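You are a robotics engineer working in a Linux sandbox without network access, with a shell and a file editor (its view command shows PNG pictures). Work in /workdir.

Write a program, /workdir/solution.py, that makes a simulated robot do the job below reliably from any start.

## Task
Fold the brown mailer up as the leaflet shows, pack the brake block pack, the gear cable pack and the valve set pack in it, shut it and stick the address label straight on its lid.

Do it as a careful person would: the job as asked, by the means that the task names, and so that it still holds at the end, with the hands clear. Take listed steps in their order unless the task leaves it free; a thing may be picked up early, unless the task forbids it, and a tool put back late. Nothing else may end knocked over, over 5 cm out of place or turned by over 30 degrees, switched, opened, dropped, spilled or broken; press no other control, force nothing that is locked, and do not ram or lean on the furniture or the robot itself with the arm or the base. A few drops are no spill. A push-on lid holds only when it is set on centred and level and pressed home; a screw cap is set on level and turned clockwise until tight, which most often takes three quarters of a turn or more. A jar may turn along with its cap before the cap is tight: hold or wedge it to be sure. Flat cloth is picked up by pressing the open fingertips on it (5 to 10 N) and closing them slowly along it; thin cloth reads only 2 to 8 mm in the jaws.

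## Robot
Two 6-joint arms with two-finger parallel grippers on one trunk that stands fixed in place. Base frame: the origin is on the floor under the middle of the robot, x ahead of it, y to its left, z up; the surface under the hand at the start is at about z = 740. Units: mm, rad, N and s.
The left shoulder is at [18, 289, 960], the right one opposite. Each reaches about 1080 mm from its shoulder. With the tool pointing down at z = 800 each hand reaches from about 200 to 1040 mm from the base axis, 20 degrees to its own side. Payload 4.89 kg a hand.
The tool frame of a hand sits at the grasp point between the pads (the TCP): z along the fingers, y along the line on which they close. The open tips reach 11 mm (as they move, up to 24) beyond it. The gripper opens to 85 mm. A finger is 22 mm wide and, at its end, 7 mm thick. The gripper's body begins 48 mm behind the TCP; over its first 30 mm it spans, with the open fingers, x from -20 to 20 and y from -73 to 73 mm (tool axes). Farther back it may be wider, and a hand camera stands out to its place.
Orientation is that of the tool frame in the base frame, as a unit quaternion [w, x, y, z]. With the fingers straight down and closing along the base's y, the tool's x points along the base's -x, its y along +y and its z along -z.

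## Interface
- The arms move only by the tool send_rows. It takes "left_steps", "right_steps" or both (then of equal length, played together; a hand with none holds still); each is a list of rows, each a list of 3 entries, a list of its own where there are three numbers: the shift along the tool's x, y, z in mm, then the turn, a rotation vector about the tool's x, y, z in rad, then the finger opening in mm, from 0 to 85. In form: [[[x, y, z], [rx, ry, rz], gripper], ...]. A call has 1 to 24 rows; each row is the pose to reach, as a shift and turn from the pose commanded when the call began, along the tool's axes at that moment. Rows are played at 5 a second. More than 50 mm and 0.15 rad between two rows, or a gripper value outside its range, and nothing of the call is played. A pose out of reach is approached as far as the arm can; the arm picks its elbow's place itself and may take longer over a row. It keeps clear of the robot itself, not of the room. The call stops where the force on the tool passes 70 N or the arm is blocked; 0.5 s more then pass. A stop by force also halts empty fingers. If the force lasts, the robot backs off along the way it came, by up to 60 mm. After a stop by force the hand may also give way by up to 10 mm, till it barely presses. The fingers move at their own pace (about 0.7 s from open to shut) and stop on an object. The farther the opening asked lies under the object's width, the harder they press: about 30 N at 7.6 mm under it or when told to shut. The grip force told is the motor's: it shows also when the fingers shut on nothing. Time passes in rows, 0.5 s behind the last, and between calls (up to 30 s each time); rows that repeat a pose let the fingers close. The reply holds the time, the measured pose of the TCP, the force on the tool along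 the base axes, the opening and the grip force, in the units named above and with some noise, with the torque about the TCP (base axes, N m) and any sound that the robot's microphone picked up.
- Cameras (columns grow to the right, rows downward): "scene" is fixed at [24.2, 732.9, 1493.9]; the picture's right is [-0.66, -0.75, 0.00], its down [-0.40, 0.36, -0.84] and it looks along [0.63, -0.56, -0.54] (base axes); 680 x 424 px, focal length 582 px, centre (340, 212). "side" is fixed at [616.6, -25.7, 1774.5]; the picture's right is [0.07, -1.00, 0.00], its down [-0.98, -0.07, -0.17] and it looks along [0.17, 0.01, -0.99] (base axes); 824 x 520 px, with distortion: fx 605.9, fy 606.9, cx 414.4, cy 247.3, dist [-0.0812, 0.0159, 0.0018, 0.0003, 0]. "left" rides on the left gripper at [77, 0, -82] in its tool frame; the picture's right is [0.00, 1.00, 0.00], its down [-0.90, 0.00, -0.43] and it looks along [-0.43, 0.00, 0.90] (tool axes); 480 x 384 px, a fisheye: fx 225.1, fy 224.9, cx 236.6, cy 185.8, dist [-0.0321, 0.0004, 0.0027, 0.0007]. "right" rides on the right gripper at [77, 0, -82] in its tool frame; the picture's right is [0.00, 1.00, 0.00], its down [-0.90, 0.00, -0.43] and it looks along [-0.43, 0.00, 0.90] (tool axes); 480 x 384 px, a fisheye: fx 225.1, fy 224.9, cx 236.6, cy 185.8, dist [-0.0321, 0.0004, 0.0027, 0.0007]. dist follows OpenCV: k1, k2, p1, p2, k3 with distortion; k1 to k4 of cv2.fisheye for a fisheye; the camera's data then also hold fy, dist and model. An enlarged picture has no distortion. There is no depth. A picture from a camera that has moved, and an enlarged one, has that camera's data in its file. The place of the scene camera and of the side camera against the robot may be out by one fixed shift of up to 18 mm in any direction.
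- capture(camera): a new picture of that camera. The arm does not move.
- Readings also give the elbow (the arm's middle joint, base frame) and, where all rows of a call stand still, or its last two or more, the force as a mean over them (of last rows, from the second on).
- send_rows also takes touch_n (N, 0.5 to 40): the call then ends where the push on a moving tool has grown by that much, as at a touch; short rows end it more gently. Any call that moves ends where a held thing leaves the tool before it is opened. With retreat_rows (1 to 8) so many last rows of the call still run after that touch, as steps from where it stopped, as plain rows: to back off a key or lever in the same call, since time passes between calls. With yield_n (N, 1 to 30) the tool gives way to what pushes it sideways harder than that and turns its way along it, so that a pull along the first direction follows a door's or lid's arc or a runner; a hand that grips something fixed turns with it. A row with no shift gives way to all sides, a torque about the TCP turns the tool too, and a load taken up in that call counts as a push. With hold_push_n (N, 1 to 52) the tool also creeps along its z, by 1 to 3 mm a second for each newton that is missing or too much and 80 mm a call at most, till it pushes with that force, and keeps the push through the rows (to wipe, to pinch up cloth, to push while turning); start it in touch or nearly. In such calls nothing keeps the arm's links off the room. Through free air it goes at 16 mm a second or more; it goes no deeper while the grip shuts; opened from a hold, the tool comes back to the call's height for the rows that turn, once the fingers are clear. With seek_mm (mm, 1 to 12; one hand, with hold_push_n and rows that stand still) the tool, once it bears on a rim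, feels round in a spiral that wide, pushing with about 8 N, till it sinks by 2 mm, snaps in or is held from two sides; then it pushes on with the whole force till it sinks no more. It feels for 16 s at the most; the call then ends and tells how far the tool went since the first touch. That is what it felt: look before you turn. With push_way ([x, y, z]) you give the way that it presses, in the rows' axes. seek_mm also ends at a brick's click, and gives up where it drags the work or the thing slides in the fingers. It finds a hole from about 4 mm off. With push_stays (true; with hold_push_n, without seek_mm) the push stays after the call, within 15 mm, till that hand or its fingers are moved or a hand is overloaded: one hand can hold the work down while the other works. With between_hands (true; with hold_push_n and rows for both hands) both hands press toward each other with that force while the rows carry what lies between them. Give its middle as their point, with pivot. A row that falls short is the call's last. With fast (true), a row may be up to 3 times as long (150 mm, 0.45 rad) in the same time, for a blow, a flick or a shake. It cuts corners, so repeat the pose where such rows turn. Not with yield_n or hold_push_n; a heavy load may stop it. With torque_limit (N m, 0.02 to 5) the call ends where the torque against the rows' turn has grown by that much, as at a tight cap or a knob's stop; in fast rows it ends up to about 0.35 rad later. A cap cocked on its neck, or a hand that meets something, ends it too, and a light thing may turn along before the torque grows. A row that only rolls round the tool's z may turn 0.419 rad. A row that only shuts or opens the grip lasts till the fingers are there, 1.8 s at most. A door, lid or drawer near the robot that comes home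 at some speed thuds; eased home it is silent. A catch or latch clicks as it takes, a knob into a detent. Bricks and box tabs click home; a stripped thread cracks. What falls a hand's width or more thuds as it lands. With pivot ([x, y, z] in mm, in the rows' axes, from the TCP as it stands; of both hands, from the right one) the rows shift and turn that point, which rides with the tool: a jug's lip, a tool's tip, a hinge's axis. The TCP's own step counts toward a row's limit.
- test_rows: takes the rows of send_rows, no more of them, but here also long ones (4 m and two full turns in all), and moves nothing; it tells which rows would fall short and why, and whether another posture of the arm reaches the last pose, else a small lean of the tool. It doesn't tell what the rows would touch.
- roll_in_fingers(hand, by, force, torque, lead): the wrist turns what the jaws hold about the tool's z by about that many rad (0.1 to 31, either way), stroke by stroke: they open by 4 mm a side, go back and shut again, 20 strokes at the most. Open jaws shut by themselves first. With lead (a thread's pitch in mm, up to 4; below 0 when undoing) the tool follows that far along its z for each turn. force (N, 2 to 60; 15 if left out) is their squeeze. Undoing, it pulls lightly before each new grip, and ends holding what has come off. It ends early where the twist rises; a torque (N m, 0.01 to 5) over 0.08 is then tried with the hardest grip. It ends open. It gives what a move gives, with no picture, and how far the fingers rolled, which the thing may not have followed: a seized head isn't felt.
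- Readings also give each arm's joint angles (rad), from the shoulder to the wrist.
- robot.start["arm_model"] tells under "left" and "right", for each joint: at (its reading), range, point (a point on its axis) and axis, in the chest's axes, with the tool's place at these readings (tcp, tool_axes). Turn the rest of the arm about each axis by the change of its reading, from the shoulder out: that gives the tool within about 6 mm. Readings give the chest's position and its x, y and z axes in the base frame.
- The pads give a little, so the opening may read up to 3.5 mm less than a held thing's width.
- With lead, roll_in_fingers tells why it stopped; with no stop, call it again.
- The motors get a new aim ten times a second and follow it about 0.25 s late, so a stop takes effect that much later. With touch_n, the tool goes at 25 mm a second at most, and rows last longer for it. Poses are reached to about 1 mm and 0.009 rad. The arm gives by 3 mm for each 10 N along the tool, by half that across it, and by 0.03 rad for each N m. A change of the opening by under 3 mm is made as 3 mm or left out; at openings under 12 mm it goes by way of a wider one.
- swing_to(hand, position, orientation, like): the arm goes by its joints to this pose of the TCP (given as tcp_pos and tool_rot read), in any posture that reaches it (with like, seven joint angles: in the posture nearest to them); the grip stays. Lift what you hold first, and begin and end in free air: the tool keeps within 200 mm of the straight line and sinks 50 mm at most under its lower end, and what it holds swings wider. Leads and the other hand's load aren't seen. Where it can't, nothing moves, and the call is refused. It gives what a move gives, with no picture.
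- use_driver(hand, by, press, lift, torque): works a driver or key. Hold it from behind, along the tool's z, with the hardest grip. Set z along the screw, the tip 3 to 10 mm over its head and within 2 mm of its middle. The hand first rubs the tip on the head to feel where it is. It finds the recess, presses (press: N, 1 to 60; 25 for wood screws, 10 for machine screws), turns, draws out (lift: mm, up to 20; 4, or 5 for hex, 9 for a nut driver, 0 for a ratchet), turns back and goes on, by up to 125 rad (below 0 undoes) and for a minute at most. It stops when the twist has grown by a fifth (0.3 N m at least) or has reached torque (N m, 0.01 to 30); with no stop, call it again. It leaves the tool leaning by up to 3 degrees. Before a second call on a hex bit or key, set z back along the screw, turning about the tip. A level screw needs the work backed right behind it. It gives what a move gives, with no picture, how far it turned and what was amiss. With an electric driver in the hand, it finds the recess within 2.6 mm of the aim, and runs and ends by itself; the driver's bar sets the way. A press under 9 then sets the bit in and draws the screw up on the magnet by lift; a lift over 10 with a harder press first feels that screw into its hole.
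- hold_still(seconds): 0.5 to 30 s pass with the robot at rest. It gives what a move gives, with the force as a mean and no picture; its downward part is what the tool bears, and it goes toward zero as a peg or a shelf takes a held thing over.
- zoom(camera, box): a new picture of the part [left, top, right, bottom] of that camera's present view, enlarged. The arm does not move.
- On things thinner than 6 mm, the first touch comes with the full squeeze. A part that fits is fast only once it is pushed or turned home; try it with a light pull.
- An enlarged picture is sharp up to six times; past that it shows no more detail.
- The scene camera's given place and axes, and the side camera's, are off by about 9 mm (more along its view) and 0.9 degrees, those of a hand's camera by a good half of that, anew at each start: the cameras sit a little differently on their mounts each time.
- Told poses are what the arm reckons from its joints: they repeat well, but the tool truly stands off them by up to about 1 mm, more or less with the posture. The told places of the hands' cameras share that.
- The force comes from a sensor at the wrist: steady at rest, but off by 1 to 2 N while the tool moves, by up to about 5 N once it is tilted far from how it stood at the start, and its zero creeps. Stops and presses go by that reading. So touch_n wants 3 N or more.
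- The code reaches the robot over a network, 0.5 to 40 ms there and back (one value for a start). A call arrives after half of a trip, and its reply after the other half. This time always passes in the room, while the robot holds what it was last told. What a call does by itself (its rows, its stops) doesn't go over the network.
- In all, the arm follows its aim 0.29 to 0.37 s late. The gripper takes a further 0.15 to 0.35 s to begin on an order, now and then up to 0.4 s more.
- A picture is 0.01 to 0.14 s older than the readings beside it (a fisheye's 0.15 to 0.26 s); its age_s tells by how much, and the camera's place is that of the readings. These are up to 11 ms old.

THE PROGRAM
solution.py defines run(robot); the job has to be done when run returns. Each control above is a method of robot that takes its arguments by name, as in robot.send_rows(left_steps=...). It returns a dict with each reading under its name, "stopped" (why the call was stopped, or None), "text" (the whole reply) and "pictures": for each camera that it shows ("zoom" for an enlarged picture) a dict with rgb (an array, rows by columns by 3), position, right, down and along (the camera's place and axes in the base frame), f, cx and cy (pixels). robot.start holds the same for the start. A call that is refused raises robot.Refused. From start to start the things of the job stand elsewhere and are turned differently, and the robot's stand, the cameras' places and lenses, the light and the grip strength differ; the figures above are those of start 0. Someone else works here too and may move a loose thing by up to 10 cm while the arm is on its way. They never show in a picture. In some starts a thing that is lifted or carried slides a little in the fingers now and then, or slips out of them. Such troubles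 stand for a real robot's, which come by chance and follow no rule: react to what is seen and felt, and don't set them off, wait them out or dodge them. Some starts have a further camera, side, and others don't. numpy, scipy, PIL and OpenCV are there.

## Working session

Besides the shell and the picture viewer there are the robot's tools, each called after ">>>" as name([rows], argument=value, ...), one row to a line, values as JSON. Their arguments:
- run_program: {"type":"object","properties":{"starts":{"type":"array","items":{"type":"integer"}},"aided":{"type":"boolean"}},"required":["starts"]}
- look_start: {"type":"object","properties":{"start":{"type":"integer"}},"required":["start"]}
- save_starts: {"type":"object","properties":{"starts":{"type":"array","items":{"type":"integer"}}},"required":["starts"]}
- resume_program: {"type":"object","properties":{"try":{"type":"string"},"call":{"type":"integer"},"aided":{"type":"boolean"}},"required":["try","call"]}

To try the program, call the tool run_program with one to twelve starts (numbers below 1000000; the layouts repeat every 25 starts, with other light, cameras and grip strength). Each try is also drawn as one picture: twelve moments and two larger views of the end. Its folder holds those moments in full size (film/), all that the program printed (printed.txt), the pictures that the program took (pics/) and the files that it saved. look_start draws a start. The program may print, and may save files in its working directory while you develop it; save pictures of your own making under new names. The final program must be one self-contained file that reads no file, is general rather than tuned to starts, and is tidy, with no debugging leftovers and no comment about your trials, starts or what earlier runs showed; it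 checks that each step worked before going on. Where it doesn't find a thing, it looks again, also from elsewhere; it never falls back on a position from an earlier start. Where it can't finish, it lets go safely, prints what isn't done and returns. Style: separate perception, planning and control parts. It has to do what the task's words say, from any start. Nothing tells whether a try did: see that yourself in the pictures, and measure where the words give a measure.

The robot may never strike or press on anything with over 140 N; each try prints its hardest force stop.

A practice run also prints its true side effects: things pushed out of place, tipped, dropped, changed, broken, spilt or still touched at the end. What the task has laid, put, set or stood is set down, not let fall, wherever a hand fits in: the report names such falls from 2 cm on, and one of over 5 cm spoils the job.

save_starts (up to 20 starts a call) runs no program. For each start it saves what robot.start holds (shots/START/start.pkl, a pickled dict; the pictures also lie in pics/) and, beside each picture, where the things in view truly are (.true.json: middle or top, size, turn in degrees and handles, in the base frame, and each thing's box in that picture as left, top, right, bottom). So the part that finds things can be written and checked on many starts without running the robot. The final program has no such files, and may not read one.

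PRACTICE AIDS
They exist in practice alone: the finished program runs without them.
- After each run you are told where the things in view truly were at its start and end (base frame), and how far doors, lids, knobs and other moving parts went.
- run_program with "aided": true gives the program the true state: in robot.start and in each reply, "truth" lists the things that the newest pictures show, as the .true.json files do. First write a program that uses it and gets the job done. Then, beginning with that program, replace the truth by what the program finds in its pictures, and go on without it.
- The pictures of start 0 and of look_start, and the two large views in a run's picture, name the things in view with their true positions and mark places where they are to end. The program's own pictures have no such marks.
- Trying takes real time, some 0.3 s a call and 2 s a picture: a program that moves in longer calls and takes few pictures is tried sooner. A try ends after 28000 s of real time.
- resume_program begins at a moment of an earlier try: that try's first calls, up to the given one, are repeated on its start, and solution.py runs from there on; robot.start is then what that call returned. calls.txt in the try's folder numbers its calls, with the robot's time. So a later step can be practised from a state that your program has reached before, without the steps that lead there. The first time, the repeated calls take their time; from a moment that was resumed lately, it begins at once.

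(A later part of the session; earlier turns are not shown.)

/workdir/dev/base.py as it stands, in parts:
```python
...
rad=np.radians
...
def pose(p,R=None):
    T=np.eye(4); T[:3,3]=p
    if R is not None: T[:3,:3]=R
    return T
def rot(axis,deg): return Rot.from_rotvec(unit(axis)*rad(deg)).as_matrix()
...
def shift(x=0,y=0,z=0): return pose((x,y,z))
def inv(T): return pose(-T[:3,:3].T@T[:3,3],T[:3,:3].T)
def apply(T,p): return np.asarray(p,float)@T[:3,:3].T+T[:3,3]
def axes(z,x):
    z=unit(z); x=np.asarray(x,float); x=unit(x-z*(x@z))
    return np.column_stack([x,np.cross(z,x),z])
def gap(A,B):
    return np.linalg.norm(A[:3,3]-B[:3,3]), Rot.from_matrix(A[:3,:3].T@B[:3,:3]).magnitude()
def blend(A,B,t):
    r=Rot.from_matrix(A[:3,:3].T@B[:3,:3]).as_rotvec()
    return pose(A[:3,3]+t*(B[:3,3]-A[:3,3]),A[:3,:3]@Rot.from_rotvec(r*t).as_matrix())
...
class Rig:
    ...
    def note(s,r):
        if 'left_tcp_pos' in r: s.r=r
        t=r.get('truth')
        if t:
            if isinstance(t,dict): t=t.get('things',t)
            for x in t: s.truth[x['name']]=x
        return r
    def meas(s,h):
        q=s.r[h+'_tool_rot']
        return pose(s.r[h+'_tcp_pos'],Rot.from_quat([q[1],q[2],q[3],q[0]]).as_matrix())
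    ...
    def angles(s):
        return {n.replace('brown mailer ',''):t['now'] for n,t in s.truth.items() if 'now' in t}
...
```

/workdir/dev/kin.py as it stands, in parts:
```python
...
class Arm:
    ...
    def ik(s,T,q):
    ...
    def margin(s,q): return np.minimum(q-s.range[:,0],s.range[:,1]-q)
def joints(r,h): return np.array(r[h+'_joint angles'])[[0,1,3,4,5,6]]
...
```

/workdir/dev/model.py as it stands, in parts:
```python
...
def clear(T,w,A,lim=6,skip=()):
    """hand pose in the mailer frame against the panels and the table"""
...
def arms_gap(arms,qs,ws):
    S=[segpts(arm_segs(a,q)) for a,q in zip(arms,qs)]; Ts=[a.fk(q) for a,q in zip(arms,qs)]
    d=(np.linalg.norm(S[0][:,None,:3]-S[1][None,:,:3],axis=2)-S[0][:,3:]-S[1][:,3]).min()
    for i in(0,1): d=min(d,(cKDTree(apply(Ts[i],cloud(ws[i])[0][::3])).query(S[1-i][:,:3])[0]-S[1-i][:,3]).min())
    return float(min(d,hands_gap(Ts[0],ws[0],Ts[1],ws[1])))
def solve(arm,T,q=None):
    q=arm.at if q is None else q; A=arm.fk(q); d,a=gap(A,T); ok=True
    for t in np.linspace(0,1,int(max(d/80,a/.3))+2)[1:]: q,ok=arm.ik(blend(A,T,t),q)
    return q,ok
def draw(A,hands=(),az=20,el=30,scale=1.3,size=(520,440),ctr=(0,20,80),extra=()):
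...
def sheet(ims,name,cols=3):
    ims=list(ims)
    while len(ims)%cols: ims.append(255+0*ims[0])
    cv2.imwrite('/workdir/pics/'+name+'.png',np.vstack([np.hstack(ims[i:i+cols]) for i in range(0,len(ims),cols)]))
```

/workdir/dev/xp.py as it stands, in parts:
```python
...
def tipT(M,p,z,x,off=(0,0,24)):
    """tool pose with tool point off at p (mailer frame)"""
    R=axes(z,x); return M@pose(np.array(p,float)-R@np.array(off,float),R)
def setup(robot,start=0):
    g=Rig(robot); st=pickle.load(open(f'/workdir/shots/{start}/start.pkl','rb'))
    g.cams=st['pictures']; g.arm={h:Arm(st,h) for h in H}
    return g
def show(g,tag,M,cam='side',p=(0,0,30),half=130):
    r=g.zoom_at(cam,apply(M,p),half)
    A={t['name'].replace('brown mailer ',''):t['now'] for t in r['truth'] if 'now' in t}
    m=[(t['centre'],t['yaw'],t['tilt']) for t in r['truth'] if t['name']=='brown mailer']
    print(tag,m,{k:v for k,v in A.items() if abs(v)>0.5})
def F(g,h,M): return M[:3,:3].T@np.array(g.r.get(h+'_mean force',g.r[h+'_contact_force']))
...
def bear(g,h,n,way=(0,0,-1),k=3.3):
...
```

```bash
cd /workdir
cat >> dev/xp.py <<'EOF'
def guard(g):
    """check reach, joint limits and arm clearance of every move before it is sent"""
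    import model
    mv=g.move
    def move(left=None,right=None,**o):
        P={h:(w if isinstance(w,list) else [w]) for h,w in(('left',left),('right',right)) if w is not None}
        q={h:joints(g.r,h) for h in H}; w=dict(g.grip); cur=dict(g.cmd)
        for i in range(max(map(len,P.values()))):
            nx=dict(cur)
            for h in P:
                x=P[h][min(i,len(P[h])-1)]
                if isinstance(x,tuple): w[h]=x[1]; x=cur[h] if x[0] is None else x[0]
                nx[h]=x
            n=int(max(max(gap(cur[h],nx[h])[0]/40,gap(cur[h],nx[h])[1]/.25) for h in H))+1
            if max(gap(cur[h],nx[h])[0]+50*gap(cur[h],nx[h])[1] for h in H)<1: continue
            for t in np.arange(1,n+1)/n:
                for h in H:
                    q[h],ok=g.arm[h].ik(blend(cur[h],nx[h],t),q[h])
                    if not ok or g.arm[h].margin(q[h]).min()<0.02: print('UNREACHABLE',h,i,ok,np.round(q[h],2)); raise SystemExit
                if np.linalg.norm(nx['left'][:3,3]-nx['right'][:3,3])<350:
                    d=model.arms_gap([g.arm[h] for h in H],[q[h] for h in H],[w[h] for h in H])
                    if d<3: print('ARMS MEET',i,d); raise SystemExit
            cur=nx
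        return mv(left=left,right=right,**o)
    g.move=move
    return g
EOF
cat > solution.py <<'EOF'
import sys,os,time
sys.path.insert(0,'/workdir/dev')
from xp import *
def run(robot):
    g=guard(setup(robot))
    M=pose([746,-34.3,740],rot([0,0,1],-92))
    L=tipT(M,(30,-20,3),(0.64,0,-0.77),(-1,0,0),(11,0,24))
    def Rr(y,z,t=0): return tipT(M,(30,y,z),(0,np.sin(rad(t)),-np.cos(rad(t))),(0,-1,0),(-11,0,24))
    tip=lambda:apply(inv(M)@g.meas('right'),(-11,0,24))
    g.move(left=[(shift(z=60)@L,0),shift(z=8)@L])
    g.move(right=[(Rr(-120,120),0),Rr(-120,10)])
    r=g.move(left=[shift(z=-10)@L],touch_n=5,mm=5); print('L',apply(inv(M)@g.meas('left'),(11,0,24)))
    bear(g,'left',35,k=2.5)
    g.move(right=[Rr(-120,-5)],touch_n=4,mm=3); z0=tip()[2]; print('z0',z0,F(g,'right',M))
    g.move(right=[Rr(-120,z0+0.2),Rr(-113,z0+0.2)],mm=3)
    Hh=57.9; r_=Hh-11
    arc=lambda a,r_=r_,t=0:Rr(-54-r_*np.cos(rad(a)),z0+0.2+r_*np.sin(rad(a)),t)
    for a in (0,10,20,30,40,50):
        g.move(right=[arc(a)]*3,mm=4); print(a,tip(),F(g,'right',M),F(g,'left',M))
        if a in (20,50): show(g,a,M,'scene',p=(0,-60,20),half=90)
    g.move(right=[arc(45,Hh),arc(40,Hh+8)]*1,mm=2);show(g,'released',M,'scene',p=(0,-60,20),half=90)
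    g.note(robot.hold_still(seconds=10));show(g,'10s',M,'scene',p=(0,-60,20),half=90)
EOF
```

```text
(no output)
```

>>> run_program(starts=[0], aided=true)

```text
start 0: the program ran to its end; ended at 40 s after 19 calls; force stops 0; side effects: order box is still touched; picture: runs/015_start0/film.png
truly, at the start (base frame, mm): brown mailer middle [746.0, -34.0, 741.0], turned -92.0 degrees; brake block pack middle [907.0, -231.0, 749.0], turned -174.0 degrees; brown mailer inside top [750.0, -35.0, 743.0], turned -92.0 degrees; gear cable pack middle [697.0, -347.0, 748.0], turned 96.0 degrees; valve set pack middle [807.0, -354.0, 748.0], turned -116.0 degrees; address label middle [879.0, 333.0, 800.0], turned -57.0 degrees; brown mailer left front ear middle [668.0, 82.0, 741.0], turned to -0.0 degrees (shut 90.0, open 0.0); brown mailer front wall middle [663.0, -32.0, 741.0], turned to 0.0 degrees (shut 90.0, open 0.0); brown mailer left outer wall middle [750.0, 89.0, 741.0], turned to -0.0 degrees (shut 90.0, open 0.0); brown mailer left wall top middle [751.0, 121.0, 741.0], turned to 0.0 degrees (shut 90.0, open 0.0); brown mailer left inner wall middle [752.0, 154.0, 741.0], turned to 0.0 degrees (shut 90.0, open 0.0); brown mailer left back ear middle [832.0, 77.0, 741.0], turned to 0.0 degrees (shut 90.0, open 0.0); brown mailer right front ear middle [660.0, -145.0, 741.0], turned to -0.0 degrees (shut 90.0, open 0.0); brown mailer back wall middle [830.0, -37.0, 741.0], turned to -0.0 degrees (shut 90.0, open 0.0); brown mailer right outer wall middle [742.0, -157.0, 741.0], turned to -0.0 degrees (shut 90.0, open 0.0); brown mailer right inner wall middle [740.0, -222.0, 741.0], turned to 0.0 degrees (shut 90.0, open 0.0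)
truly, at the end (base frame, mm): brown mailer middle [758.0, -36.0, 741.0], turned -92.0 degrees; brake block pack middle [907.0, -231.0, 749.0], turned -174.0 degrees; brown mailer inside top [762.0, -36.0, 743.0], turned -92.0 degrees; gear cable pack middle [697.0, -347.0, 748.0], turned 96.0 degrees; valve set pack middle [807.0, -354.0, 748.0], turned -116.0 degrees; address label middle [879.0, 333.0, 800.0], turned -57.0 degrees; brown mailer front wall middle [674.0, -33.0, 742.0], turned to 1.2 degrees (shut 90.0, open 0.0); brown mailer right front ear middle [672.0, -147.0, 742.0], turned to 0.0 degrees (shut 90.0, open 0.0); brown mailer right outer wall middle [754.0, -159.0, 741.0], turned to 0.0 degrees (shut 90.0, open 0.0); brown mailer back wall middle [841.0, -39.0, 741.0], turned to -0.0 degrees (shut 90.0, open 0.0); brown mailer right wall top middle [753.0, -192.0, 742.0], turned to -0.0 degrees (shut 90.0, open 0.0); brown mailer right back ear middle [836.0, -152.0, 742.0], turned to 0.0 degrees (shut 90.0, open 0.0); brown mailer left front ear middle [679.0, 80.0, 742.0], turned to 0.0 degrees (shut 90.0, open 0.0); brown mailer left outer wall middle [762.0, 87.0, 741.0], turned to 0.0 degrees (shut 90.0, open 0.0); brown mailer right inner wall middle [752.0, -224.0, 742.0], turned to -0.0 degrees (shut 90.0, open 0.0); brown mailer left back ear middle [843.0, 75.0, 742.0], turned to 0.0 degrees (shut 90.0, open 0.0)
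truly, parts that move: brown mailer left front ear turns from 90 (shut) to 0 (open) degrees: -0 at the start, -0 to -0 on the way, 0 at the end; brown mailer front wall turns from 90 (shut) to 0 (open) degrees: 0 at the start, 0 to 1.3 on the way, 1.2 at the end; brown mailer left outer wall turns from 90 (shut) to 0 (open) degrees: -0 at the start, -0 to -0 on the way, 0 at the end; brown mailer left wall top turns from 90 (shut) to 0 (open) degrees: 0 at the start, 0 to 0 on the way, 0 at the end; brown mailer left inner wall turns from 90 (shut) to 0 (open) degrees: 0 at the start, 0 to 0 on the way, 0 at the end; brown mailer left back ear turns from 90 (shut) to 0 (open) degrees: 0 at the start, 0 to 0 on the way, 0 at the end; brown mailer right front ear turns from 90 (shut) to 0 (open) degrees: -0 at the start, -0 to -0 on the way, 0 at the end; brown mailer back wall turns from 90 (shut) to 0 (open) degrees: -0 at the start, -0 to -0 on the way, -0 at the end
L [ 30.3 -19.8   2.7]
bear left [-10.5, 3.6, 33.5] 2
z0 -0.25541963547509994 [0.8 0.  3.3]
0 [  30.3 -101.5   -0.2] [ 0.6 -2.5  1.9] [-0.9  0.1  3.5]
10 [ 29.1 -99.9   7.4] [0.2 0.5 0.5] [-0.8  0.4  3.5]
20 [ 29.8 -97.7  15.7] [-0.4  0.8  0.3] [-0.8  0.3  3.5]
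20 [([758.0, -36.0, 741.0], -92.0, 0)] {'front wall': 1.3}
30 [ 30.  -94.7  23. ] [-0.2  0.8  0.3] [-0.8  0.2  3.5]
40 [ 30.1 -89.5  29.4] [ 0.   0.5 -0.2] [-0.9  0.2  3.5]
50 [ 29.4 -83.1  35.1] [ 0.   0.1 -0.1] [-0.8  0.2  3.6]
50 [([758.0, -36.0, 741.0], -92.0, 0)] {'front wall': 1.3}
released [([758.0, -36.0, 741.0], -92.0, 0)] {'front wall': 1.3}
10s [([758.0, -36.0, 741.0], -92.0, 0)] {'front wall': 1.2}
```

```bash
cd /workdir; python3 - <<'EOF'
s=open('solution.py').read()
s=s.replace("    bear(g,'left',35,k=2.5)\n","")
s=s.replace("    Hh=57.9;","    bear(g,'left',35,k=2.5); print('L',apply(inv(M)@g.meas('left'),(11,0,24)),apply(inv(M)@g.cmd['left'],(11,0,24)))\n    Hh=57.9;")
s=s.replace("F(g,'left',M))\n        if","F(g,'left',M),apply(inv(M)@g.meas('left'),(11,0,24)))\n        if")
open('solution.py','w').write(s)
EOF
```

```text
(no output)
```

>>> run_program(starts=[0], aided=true)

```text
start 0: the program ran to its end; ended at 39 s after 19 calls; force stops 0; side effects: order box is still touched; picture: runs/016_start0/film.png
truly, at the start (base frame, mm): brown mailer middle [746.0, -34.0, 741.0], turned -92.0 degrees; brake block pack middle [907.0, -231.0, 749.0], turned -174.0 degrees; brown mailer inside top [750.0, -35.0, 743.0], turned -92.0 degrees; gear cable pack middle [697.0, -347.0, 748.0], turned 96.0 degrees; valve set pack middle [807.0, -354.0, 748.0], turned -116.0 degrees; address label middle [879.0, 333.0, 800.0], turned -57.0 degrees; brown mailer left front ear middle [668.0, 82.0, 741.0], turned to -0.0 degrees (shut 90.0, open 0.0); brown mailer front wall middle [663.0, -32.0, 741.0], turned to 0.0 degrees (shut 90.0, open 0.0); brown mailer left outer wall middle [750.0, 89.0, 741.0], turned to -0.0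 degrees (shut 90.0, open 0.0); brown mailer left wall top middle [751.0, 121.0, 741.0], turned to 0.0 degrees (shut 90.0, open 0.0); brown mailer left inner wall middle [752.0, 154.0, 741.0], turned to 0.0 degrees (shut 90.0, open 0.0); brown mailer left back ear middle [832.0, 77.0, 741.0], turned to 0.0 degrees (shut 90.0, open 0.0); brown mailer right front ear middle [660.0, -145.0, 741.0], turned to -0.0 degrees (shut 90.0, open 0.0); brown mailer back wall middle [830.0, -37.0, 741.0], turned to -0.0 degrees (shut 90.0, open 0.0); brown mailer right outer wall middle [742.0, -157.0, 741.0], turned to -0.0 degrees (shut 90.0, open 0.0); brown mailer right inner wall middle [740.0, -222.0, 741.0], turned to 0.0 degrees (shut 90.0, open 0.0)
truly, at the end (base frame, mm): brown mailer middle [752.0, -35.0, 741.0], turned -92.0 degrees; brake block pack middle [907.0, -231.0, 749.0], turned -174.0 degrees; brown mailer inside top [756.0, -35.0, 743.0], turned -92.0 degrees; gear cable pack middle [697.0, -347.0, 748.0], turned 96.0 degrees; valve set pack middle [807.0, -354.0, 748.0], turned -116.0 degrees; address label middle [879.0, 333.0, 800.0], turned -57.0 degrees; brown mailer front wall middle [671.0, -32.0, 751.0], turned to 18.9 degrees (shut 90.0, open 0.0); brown mailer right outer wall middle [748.0, -158.0, 742.0], turned to 0.8 degrees (shut 90.0, open 0.0); brown mailer right front ear middle [667.0, -145.0, 751.0], turned to 0.0 degrees (shut 90.0, open 0.0); brown mailer back wall middle [836.0, -38.0, 742.0], turned to 0.0 degrees (shut 90.0, open 0.0); brown mailer right wall top middle [747.0, -190.0, 742.0], turned to -0.1 degrees (shut 90.0, open 0.0); brown mailer right back ear middle [830.0, -151.0, 742.0], turned to 0.0 degrees (shut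 90.0, open 0.0); brown mailer left front ear middle [676.0, 82.0, 751.0], turned to 0.1 degrees (shut 90.0, open 0.0); brown mailer left outer wall middle [757.0, 88.0, 742.0], turned to 0.1 degrees (shut 90.0, open 0.0); brown mailer right inner wall middle [745.0, -223.0, 743.0], turned to -0.1 degrees (shut 90.0, open 0.0); brown mailer left back ear middle [838.0, 76.0, 742.0], turned to 0.0 degrees (shut 90.0, open 0.0)
truly, parts that move: brown mailer left front ear turns from 90 (shut) to 0 (open) degrees: -0 at the start, -0 to 0.1 on the way, 0.1 at the end; brown mailer front wall turns from 90 (shut) to 0 (open) degrees: 0 at the start, 0 to 44.8 on the way, 18.9 at the end; brown mailer left outer wall turns from 90 (shut) to 0 (open) degrees: -0 at the start, -0 to 0.1 on the way, 0.1 at the end; brown mailer left wall top turns from 90 (shut) to 0 (open) degrees: 0 at the start, 0 to 0 on the way, 0 at the end; brown mailer left inner wall turns from 90 (shut) to 0 (open) degrees: 0 at the start, 0 to 0 on the way, 0 at the end; brown mailer left back ear turns from 90 (shut) to 0 (open) degrees: 0 at the start, 0 to 0 on the way, 0 at the end; brown mailer right front ear turns from 90 (shut) to 0 (open) degrees: -0 at the start, -0 to -0 on the way, 0 at the end; brown mailer back wall turns from 90 (shut) to 0 (open) degrees: -0 at the start, -0 to -0 on the way, 0 at the end
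L [ 29.8 -20.    2.7]
z0 -0.10000000000001563 [-0.1  0.3  1.7]
bear left [-10.4, 3.5, 33.9] 2
L [ 30.2 -19.9   2. ] [ 29.8 -20.  -14.8]
0 [  30.  -107.4   -0.3] [  1.  -15.8   3.9] [-2.7  0.6 30.6] [ 29.3 -16.5   2.1]
10 [  30.1 -106.4    6.2] [  1.5 -15.1  -0.4] [-2.1  2.5 30.4] [ 29.1 -15.7   1.9]
20 [  30.2 -104.8   13.7] [  1.  -16.9  -0.2] [-2.   3.3 30.2] [ 29.  -15.5   1.9]
20 [([752.0, -35.0, 741.0], -92.0, 0)] {'front wall': 13.8, 'right outer wall': 0.9}
30 [  29.9 -102.1   22.3] [  1.7 -18.7   2.6] [-1.9  4.4 29.8] [ 29.  -15.2   1.9]
40 [ 29.6 -97.5  31. ] [  2.1 -21.6   8. ] [-1.6  5.6 29.4] [ 29.3 -14.8   2.1]
50 [ 29.3 -89.6  39.5] [  1.5 -16.7  10.8] [-1.5  5.9 29.5] [ 29.3 -14.7   2.1]
50 [([752.0, -35.0, 741.0], -92.0, 0)] {'front wall': 44.8, 'right outer wall': 0.8}
released [([752.0, -35.0, 741.0], -92.0, 0)] {'front wall': 18.9, 'right outer wall': 0.8}
10s [([752.0, -35.0, 741.0], -92.0, 0)] {'front wall': 18.9, 'right outer wall': 0.8}
```

```bash
cd /workdir; cat > solution.py <<'EOF'
import sys,os,time
sys.path.insert(0,'/workdir/dev')
from xp import *
def run(robot):
    g=guard(setup(robot))
    M=pose([752,-35,740],rot([0,0,1],-92))
    g.cmd['left']=shift(z=-15)@g.cmd['left']
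    def P(a,r,t,x=30): return tipT(M,(x,-54-r*np.cos(rad(a)),1.5+r*np.sin(rad(a))),(0,np.sin(rad(t)),-np.cos(rad(t))),(0,-1,0),(-11,0,24))
    g.move(right=[P(20,80,0),P(14,70,40),P(16,54,40)]+[P(a,50,40) for a in range(20,76,5)],mm=8)
    print(F(g,'right',M),F(g,'left',M)); show(g,'push',M,'scene',p=(0,-60,20),half=90)
    g.move(right=[P(a,50,40) for a in range(70,25,-10)]+[P(30,90,40)],mm=8); show(g,'rel',M,'scene',p=(0,-60,20),half=90)
    a=g.angles()['front wall']
    g.move(left=[shift(z=40)@g.cmd['left'],shift(z=200,y=250)@g.cmd['left']])
    def G(a,r=33):
        d=np.array([0,-np.cos(rad(a)),np.sin(rad(a))])
        return tipT(M,np.array([35,-54,1.5])+r*d,-d,(1,0,0))
    g.move(right=[(G(a,110),22),G(a,65),G(a)],mm=25)
    for b in (90,110,125,140,155):
        g.move(right=[(G(a),0),G(a),G(a)])
        g.move(right=[G(x) for x in np.linspace(a,b,12)]+[G(b)]*2); print(b,F(g,'right',M),g.r['right_ft_torque'],g.r['right_grip_width'])
        show(g,'held',M,'side',p=(0,-30,20),half=110)
        a=b-28
        g.move(right=[G(x) for x in np.linspace(b,a,5)]+[(G(a),26),G(a),G(a)])
        show(g,'free',M,'side',p=(0,-30,20),half=110)
        a=g.angles()['front wall']; g.move(right=[G(a)])
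EOF
```

```text
(no output)
```

>>> resume_program(try="016_start0", call=18, aided=true)

```text
start 0: the program ran to its end; ended at 87 s after 25 calls; force stops 0; side effects: order box front is still touched; picture: runs/017_start0/film.png
truly, at the start (base frame, mm): brown mailer middle [746.0, -34.0, 741.0], turned -92.0 degrees; brake block pack middle [907.0, -231.0, 749.0], turned -174.0 degrees; brown mailer inside top [750.0, -35.0, 743.0], turned -92.0 degrees; gear cable pack middle [697.0, -347.0, 748.0], turned 96.0 degrees; valve set pack middle [807.0, -354.0, 748.0], turned -116.0 degrees; address label middle [879.0, 333.0, 800.0], turned -57.0 degrees; brown mailer left front ear middle [668.0, 82.0, 741.0], turned to -0.0 degrees (shut 90.0, open 0.0); brown mailer front wall middle [663.0, -32.0, 741.0], turned to 0.0 degrees (shut 90.0, open 0.0); brown mailer left outer wall middle [750.0, 89.0, 741.0], turned to -0.0 degrees (shut 90.0, open 0.0); brown mailer left wall top middle [751.0, 121.0, 741.0], turned to 0.0 degrees (shut 90.0, open 0.0); brown mailer left inner wall middle [752.0, 154.0, 741.0], turned to 0.0 degrees (shut 90.0, open 0.0); brown mailer left back ear middle [832.0, 77.0, 741.0], turned to 0.0 degrees (shut 90.0, open 0.0); brown mailer right front ear middle [660.0, -145.0, 741.0], turned to -0.0 degrees (shut 90.0, open 0.0); brown mailer back wall middle [830.0, -37.0, 741.0], turned to -0.0 degrees (shut 90.0, open 0.0); brown mailer right outer wall middle [742.0, -157.0, 741.0], turned to -0.0 degrees (shut 90.0, open 0.0); brown mailer right inner wall middle [740.0, -222.0, 741.0], turned to 0.0 degrees (shut 90.0, open 0.0)
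truly, at the end (base frame, mm): brown mailer middle [757.0, -35.0, 741.0], turned -92.0 degrees; brake block pack middle [907.0, -231.0, 749.0], turned -174.0 degrees; brown mailer inside top [761.0, -35.0, 743.0], turned -92.0 degrees; gear cable pack middle [697.0, -347.0, 748.0], turned 96.0 degrees; valve set pack middle [807.0, -354.0, 748.0], turned -116.0 degrees; address label middle [879.0, 333.0, 800.0], turned -57.0 degrees; brown mailer front wall middle [692.0, -33.0, 768.0], turned to 67.2 degrees (shut 90.0, open 0.0); brown mailer right front ear middle [689.0, -147.0, 767.0], turned to 0.0 degrees (shut 90.0, open 0.0); brown mailer right outer wall middle [754.0, -158.0, 742.0], turned to 0.1 degrees (shut 90.0, open 0.0); brown mailer left front ear middle [696.0, 81.0, 767.0], turned to 0.1 degrees (shut 90.0, open 0.0); brown mailer right wall top middle [753.0, -191.0, 742.0], turned to -0.1 degrees (shut 90.0, open 0.0); brown mailer back wall middle [841.0, -38.0, 742.0], turned to 0.0 degrees (shut 90.0, open 0.0); brown mailer right inner wall middle [752.0, -223.0, 742.0], turned to -0.1 degrees (shut 90.0, open 0.0); brown mailer left outer wall middle [761.0, 88.0, 742.0], turned to 0.0 degrees (shut 90.0, open 0.0); brown mailer right back ear middle [836.0, -151.0, 742.0], turned to 0.1 degrees (shut 90.0, open 0.0); brown mailer left wall top middle [762.0, 121.0, 742.0], turned to -0.0 degrees (shut 90.0, open 0.0)
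truly, parts that move: brown mailer left front ear turns from 90 (shut) to 0 (open) degrees: -0 at the start, -0 to 0.1 on the way, 0.1 at the end; brown mailer front wall turns from 90 (shut) to 0 (open) degrees: 0 at the start, 0 to 124.8 on the way, 67.2 at the end; brown mailer left outer wall turns from 90 (shut) to 0 (open) degrees: -0 at the start, -0 to 0.1 on the way, 0 at the end; brown mailer left wall top turns from 90 (shut) to 0 (open) degrees: 0 at the start, 0 to 0 on the way, -0 at the end; brown mailer left inner wall turns from 90 (shut) to 0 (open) degrees: 0 at the start, 0 to 0 on the way, -0 at the end; brown mailer left back ear turns from 90 (shut) to 0 (open) degrees: 0 at the start, 0 to 0 on the way, 0 at the end; brown mailer right front ear turns from 90 (shut) to 0 (open) degrees: -0 at the start, -0 to -0 on the way, 0 at the end; brown mailer back wall turns from 90 (shut) to 0 (open) degrees: -0 at the start, -0 to 1 on the way, 0 at the end
[  1.2 -13.8  -3.4] [-0.3  7.2 30.4]
push [([752.0, -35.0, 741.0], -92.0, 0)] {'front wall': 69.8, 'right outer wall': 0.8}
rel [([752.0, -35.0, 741.0], -92.0, 0)] {'front wall': 33.8, 'right outer wall': 0.8}
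90 [-0.5  0.   1.9] [-0.15, -0.04, 0.03] 2.8
held [([752.0, -35.0, 743.0], -92.0, 1)] {'front wall': 88.3, 'back wall': 1.0}
free [([756.0, -35.0, 742.0], -92.0, 0)] {'front wall': 45.7}
110 [-0.8  0.1  7.7] [-0.07, -0.07, 0.01] 2.8
held [([751.0, -34.0, 741.0], -92.0, 0)] {'front wall': 109.8}
free [([762.0, -34.0, 742.0], -92.0, 0)] {'front wall': 60.1}
125 [-0.2  3.2 11.5] [0.17, 0.01, -0.15] 2.8
held [([751.0, -35.0, 741.0], -92.0, 0)] {'front wall': 124.8}
free [([766.0, -35.0, 742.0], -91.0, 0)] {'front wall': 69.9}
UNREACHABLE right 10 False [ 0.2  1.6 -0.2  0.7  1.4 -1.4]
```

```bash
cd /workdir; tail -4 runs/017_start0/calls.txt; cat > solution.py <<'EOF'
import sys,os,time
sys.path.insert(0,'/workdir/dev')
from xp import *
def run(robot):
    g=guard(setup(robot))
    M=pose([752,-35,740],rot([0,0,1],-92))
    def G(a,r=33):
        d=np.array([0,-np.cos(rad(a)),np.sin(rad(a))])
        return tipT(M,np.array([35,-54,1.5])+r*d,-d,(1,0,0))
    g.grip['right']=0
    def go(a,b): g.move(right=[G(x) for x in np.linspace(a,b,int(abs(a-b)/6)+2)]+[G(b)]*2)
    def ft(t):
        f=np.array(g.r['right_contact_force']); tq=np.array(g.r['right_ft_torque'])+np.cross(g.meas('right')[:3,3]-apply(M,(35,-54,1.5)),f)/1000
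        print(t,F(g,'right',M),'moment %.2f'%(tq@M[:3,0]))
    def free(b,a):
        go(b,a); ft('back'); g.move(right=[(G(a),26),G(a),G(a)]); show(g,'free',M,'side',p=(0,-30,20),half=110); g.move(right=[(G(a),0),G(a),G(a)])
    ft('start')
    for i in range(2): g.note(robot.hold_still(seconds=15)); ft('hold')
    free(125,72)
    for i in range(4): go(72,125); ft('cycle'); go(125,72)
    free(72,72)
    for i in range(3): go(72,30); ft('open'); go(30,125); ft('shut'); go(125,72)
    free(72,72)
    go(72,134); ft('134'); show(g,'held',M,'side',p=(0,-30,20),half=110); free(134,78)
EOF
```

```text
40 83.8 s send_rows
41 83.8 s zoom
42 85.3 s send_rows
43 87.2 s send_rows
```

>>> resume_program(try="017_start0", call=38, aided=true)

```text
start 0: the program ran to its end; ended at 189 s after 31 calls; force stops 0; side effects: order box front is still touched; picture: runs/018_start0/film.png
truly, at the start (base frame, mm): brown mailer middle [746.0, -34.0, 741.0], turned -92.0 degrees; brake block pack middle [907.0, -231.0, 749.0], turned -174.0 degrees; brown mailer inside top [750.0, -35.0, 743.0], turned -92.0 degrees; gear cable pack middle [697.0, -347.0, 748.0], turned 96.0 degrees; valve set pack middle [807.0, -354.0, 748.0], turned -116.0 degrees; address label middle [879.0, 333.0, 800.0], turned -57.0 degrees; brown mailer left front ear middle [668.0, 82.0, 741.0], turned to -0.0 degrees (shut 90.0, open 0.0); brown mailer front wall middle [663.0, -32.0, 741.0], turned to 0.0 degrees (shut 90.0, open 0.0); brown mailer left outer wall middle [750.0, 89.0, 741.0], turned to -0.0 degrees (shut 90.0, open 0.0); brown mailer left wall top middle [751.0, 121.0, 741.0], turned to 0.0 degrees (shut 90.0, open 0.0); brown mailer left inner wall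 middle [752.0, 154.0, 741.0], turned to 0.0 degrees (shut 90.0, open 0.0); brown mailer left back ear middle [832.0, 77.0, 741.0], turned to 0.0 degrees (shut 90.0, open 0.0); brown mailer right front ear middle [660.0, -145.0, 741.0], turned to -0.0 degrees (shut 90.0, open 0.0); brown mailer back wall middle [830.0, -37.0, 741.0], turned to -0.0 degrees (shut 90.0, open 0.0); brown mailer right outer wall middle [742.0, -157.0, 741.0], turned to -0.0 degrees (shut 90.0, open 0.0); brown mailer right inner wall middle [740.0, -222.0, 741.0], turned to 0.0 degrees (shut 90.0, open 0.0)
truly, at the end (base frame, mm): brown mailer middle [752.0, -33.0, 742.0], turned -92.0 degrees; brake block pack middle [907.0, -231.0, 749.0], turned -174.0 degrees; brown mailer inside top [756.0, -33.0, 743.0], turned -92.0 degrees; gear cable pack middle [697.0, -347.0, 748.0], turned 96.0 degrees; valve set pack middle [807.0, -354.0, 748.0], turned -116.0 degrees; address label middle [879.0, 333.0, 800.0], turned -57.0 degrees; brown mailer front wall middle [689.0, -30.0, 769.0], turned to 71.3 degrees (shut 90.0, open 0.0); brown mailer right front ear middle [685.0, -144.0, 768.0], turned to 0.0 degrees (shut 90.0, open 0.0); brown mailer right outer wall middle [747.0, -156.0, 742.0], turned to 0.6 degrees (shut 90.0, open 0.0); brown mailer right wall top middle [746.0, -189.0, 742.0], turned to -0.1 degrees (shut 90.0, open 0.0); brown mailer left front ear middle [694.0, 83.0, 768.0], turned to 0.0 degrees (shut 90.0, open 0.0); brown mailer back wall middle [836.0, -36.0, 741.0], turned to -0.0 degrees (shut 90.0, open 0.0); brown mailer right inner wall middle [745.0, -221.0, 742.0], turned to -0.1 degrees (shut 90.0, open 0.0); brown mailer right back ear middle [830.0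, -150.0, 742.0], turned to 0.1 degrees (shut 90.0, open 0.0); brown mailer left outer wall middle [757.0, 90.0, 742.0], turned to 0.6 degrees (shut 90.0, open 0.0); brown mailer left wall top middle [758.0, 123.0, 742.0], turned to -0.0 degrees (shut 90.0, open 0.0)
truly, parts that move: brown mailer left front ear turns from 90 (shut) to 0 (open) degrees: -0 at the start, -0 to 0.1 on the way, 0 at the end; brown mailer front wall turns from 90 (shut) to 0 (open) degrees: 0 at the start, 0 to 126 on the way, 71.3 at the end; brown mailer left outer wall turns from 90 (shut) to 0 (open) degrees: -0 at the start, -0 to 1.4 on the way, 0.6 at the end; brown mailer left wall top turns from 90 (shut) to 0 (open) degrees: 0 at the start, 0 to 0 on the way, -0 at the end; brown mailer left inner wall turns from 90 (shut) to 0 (open) degrees: 0 at the start, 0 to 0 on the way, -0 at the end; brown mailer left back ear turns from 90 (shut) to 0 (open) degrees: 0 at the start, 0 to 0 on the way, 0 at the end; brown mailer right front ear turns from 90 (shut) to 0 (open) degrees: -0 at the start, -0 to -0 on the way, 0 at the end; brown mailer back wall turns from 90 (shut) to 0 (open) degrees: -0 at the start, -0.1 to 1 on the way, -0 at the end
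start [-0.2  3.2 11.5] moment 0.14
hold [-0.9  3.9 10.5] moment 0.13
hold [-0.7  3.5 10.3] moment 0.10
back [ 2.8 -4.5 19. ] moment -0.35
free [([751.0, -35.0, 742.0], -92.0, 0)] {'front wall': 71.8}
cycle [-0.2  5.7 17.8] moment 0.06
cycle [ 0.2  4.7 17.4] moment 0.06
cycle [ 0.4  3.  15.6] moment 0.14
cycle [-0.2  4.2 15.7] moment 0.11
back [ 2.4 -2.8 14.8] moment -0.25
free [([751.0, -34.0, 742.0], -92.0, 0)] {'front wall': 71.5}
open [ 2.4 -0.6 10.6] moment -0.37
shut [-0.3  4.3 15.4] moment 0.04
open [ 0.4 -1.3 11.1] moment -0.27
shut [-0.2  4.1 15. ] moment 0.07
open [ 0.9 -1.  10.5] moment -0.31
shut [ 0.2  4.2 15.7] moment 0.04
back [ 1.5 -1.6 13.1] moment -0.18
free [([752.0, -33.0, 742.0], -92.0, 0)] {'front wall': 71.3, 'right outer wall': 0.6, 'left outer wall': 0.6}
UNREACHABLE right 11 False [ 0.2  1.6 -0.3  0.6  1.4 -1.4]
```

```bash
cd /workdir
cat >> dev/model.py <<'EOF'
_st=pickle.load(open('/workdir/shots/0/start.pkl','rb')); ARMS=[Arm(_st,h) for h in H]
def check(M,steps,lim=5,name=None,az=30,el=25,q0=None,every=1,pick=None,scale=1.1):
    """steps: (tag,L,wl,R,wr,angles), poses in the mailer frame"""
    q=q0 or [None,None]; ims=[]
    for i,(tag,L,wl,R,wr,A) in enumerate(steps):
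        o=[]; Ts=(L,R); ws=(wl,wr)
        for k in(0,1):
            if Ts[k] is None: continue
            q[k],ok=solve(ARMS[k],M@Ts[k],q[k]); m=ARMS[k].margin(q[k])
            o.append('LR'[k]+('' if ok else ' NOIK')+' m%.2f(j%d) w%.2f'%(m.min(),m.argmin()+1,q[k][4])+' '+str(clear(Ts[k],ws[k],A,lim)).replace("'",''))
        if L is not None and R is not None: o.append('gap %.0f'%arms_gap(ARMS,q,ws))
        if i%every==0: print(tag,' | '.join(o))
        if name and (pick is None or i in pick): ims.append(draw(A,[(T,w) for T,w in zip(Ts,ws) if T is not None],az=az,el=el,scale=scale,size=(440,380)))
    if name: sheet(ims,name)
    return q
def tp(p,z,x,off=(0,0,24)):
    R=axes(z,x); return pose(np.array(p,float)-R@np.array(off,float),R)
def lean(t,az):
    """tool z for a hand whose body leans t degrees towards azimuth az (0 = +X, 90 = +Y)"""
    return -np.array([np.sin(rad(t))*np.cos(rad(az)),np.sin(rad(t))*np.sin(rad(az)),np.cos(rad(t))])
def canon(x=720,y=-40): return pose([x,y,740],rot([0,0,1],-90))
EOF
cd dev; cat > t1.py <<'EOF'
from model import *
L=tp((15,40,3),lean(40,180),(-1,0,0),(11,0,24))
S=[]
for a in range(0,170,20):
    r=58.8 if a<70 else 50
    p=(32,-54-r*np.cos(rad(a))-1.5*np.sin(rad(a)),1.5+r*np.sin(rad(a))-1.5*np.cos(rad(a)))
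    S.append((a,L,0,tp(p,lean(30,0),(1,0,0),(11,-4,24)),0,{'front wall':a}))
check(canon(746),S)
EOF
python3 t1.py
```

```text
0 L m0.91(j2) w0.90 {pad/base: 0.0} | R m1.03(j3) w1.05 {finger/front wall: 4.4, pad/front wall: -1.5} | gap 77
20 L m0.91(j2) w0.90 {pad/base: 0.0} | R m1.04(j3) w1.05 {finger/front wall: 4.6, pad/front wall: -1.5} | gap 77
40 L m0.91(j2) w0.90 {pad/base: 0.0} | R m1.07(j3) w1.05 {finger/front wall: 5.0, pad/front wall: -1.3} | gap 72
60 L m0.91(j2) w0.90 {pad/base: 0.0} | R m1.12(j3) w1.05 {pad/front wall: -0.7} | gap 65
80 L m0.91(j2) w0.90 {pad/base: 0.0} | R m1.19(j3) w1.05 {finger/front wall: 0.3, pad/front wall: -1.5} | gap 54
100 L m0.91(j2) w0.90 {pad/base: 0.0} | R m1.24(j3) w1.05 {finger/front wall: -0.9, pad/front wall: -1.5} | gap 42
120 L m0.91(j2) w0.90 {pad/base: 0.0} | R m1.22(j2) w1.05 {finger/front wall: 0.2, pad/front wall: -1.5} | gap 31
140 L m0.91(j2) w0.90 {pad/base: 0.0} | R m1.18(j2) w1.05 {finger/front wall: 1.6, pad/front wall: -1.5} | gap 22
160 L m0.91(j2) w0.90 {pad/base: 0.0} | R m1.14(j2) w1.05 {finger/front wall: 4.5, pad/front wall: -1.0} | gap 21
```

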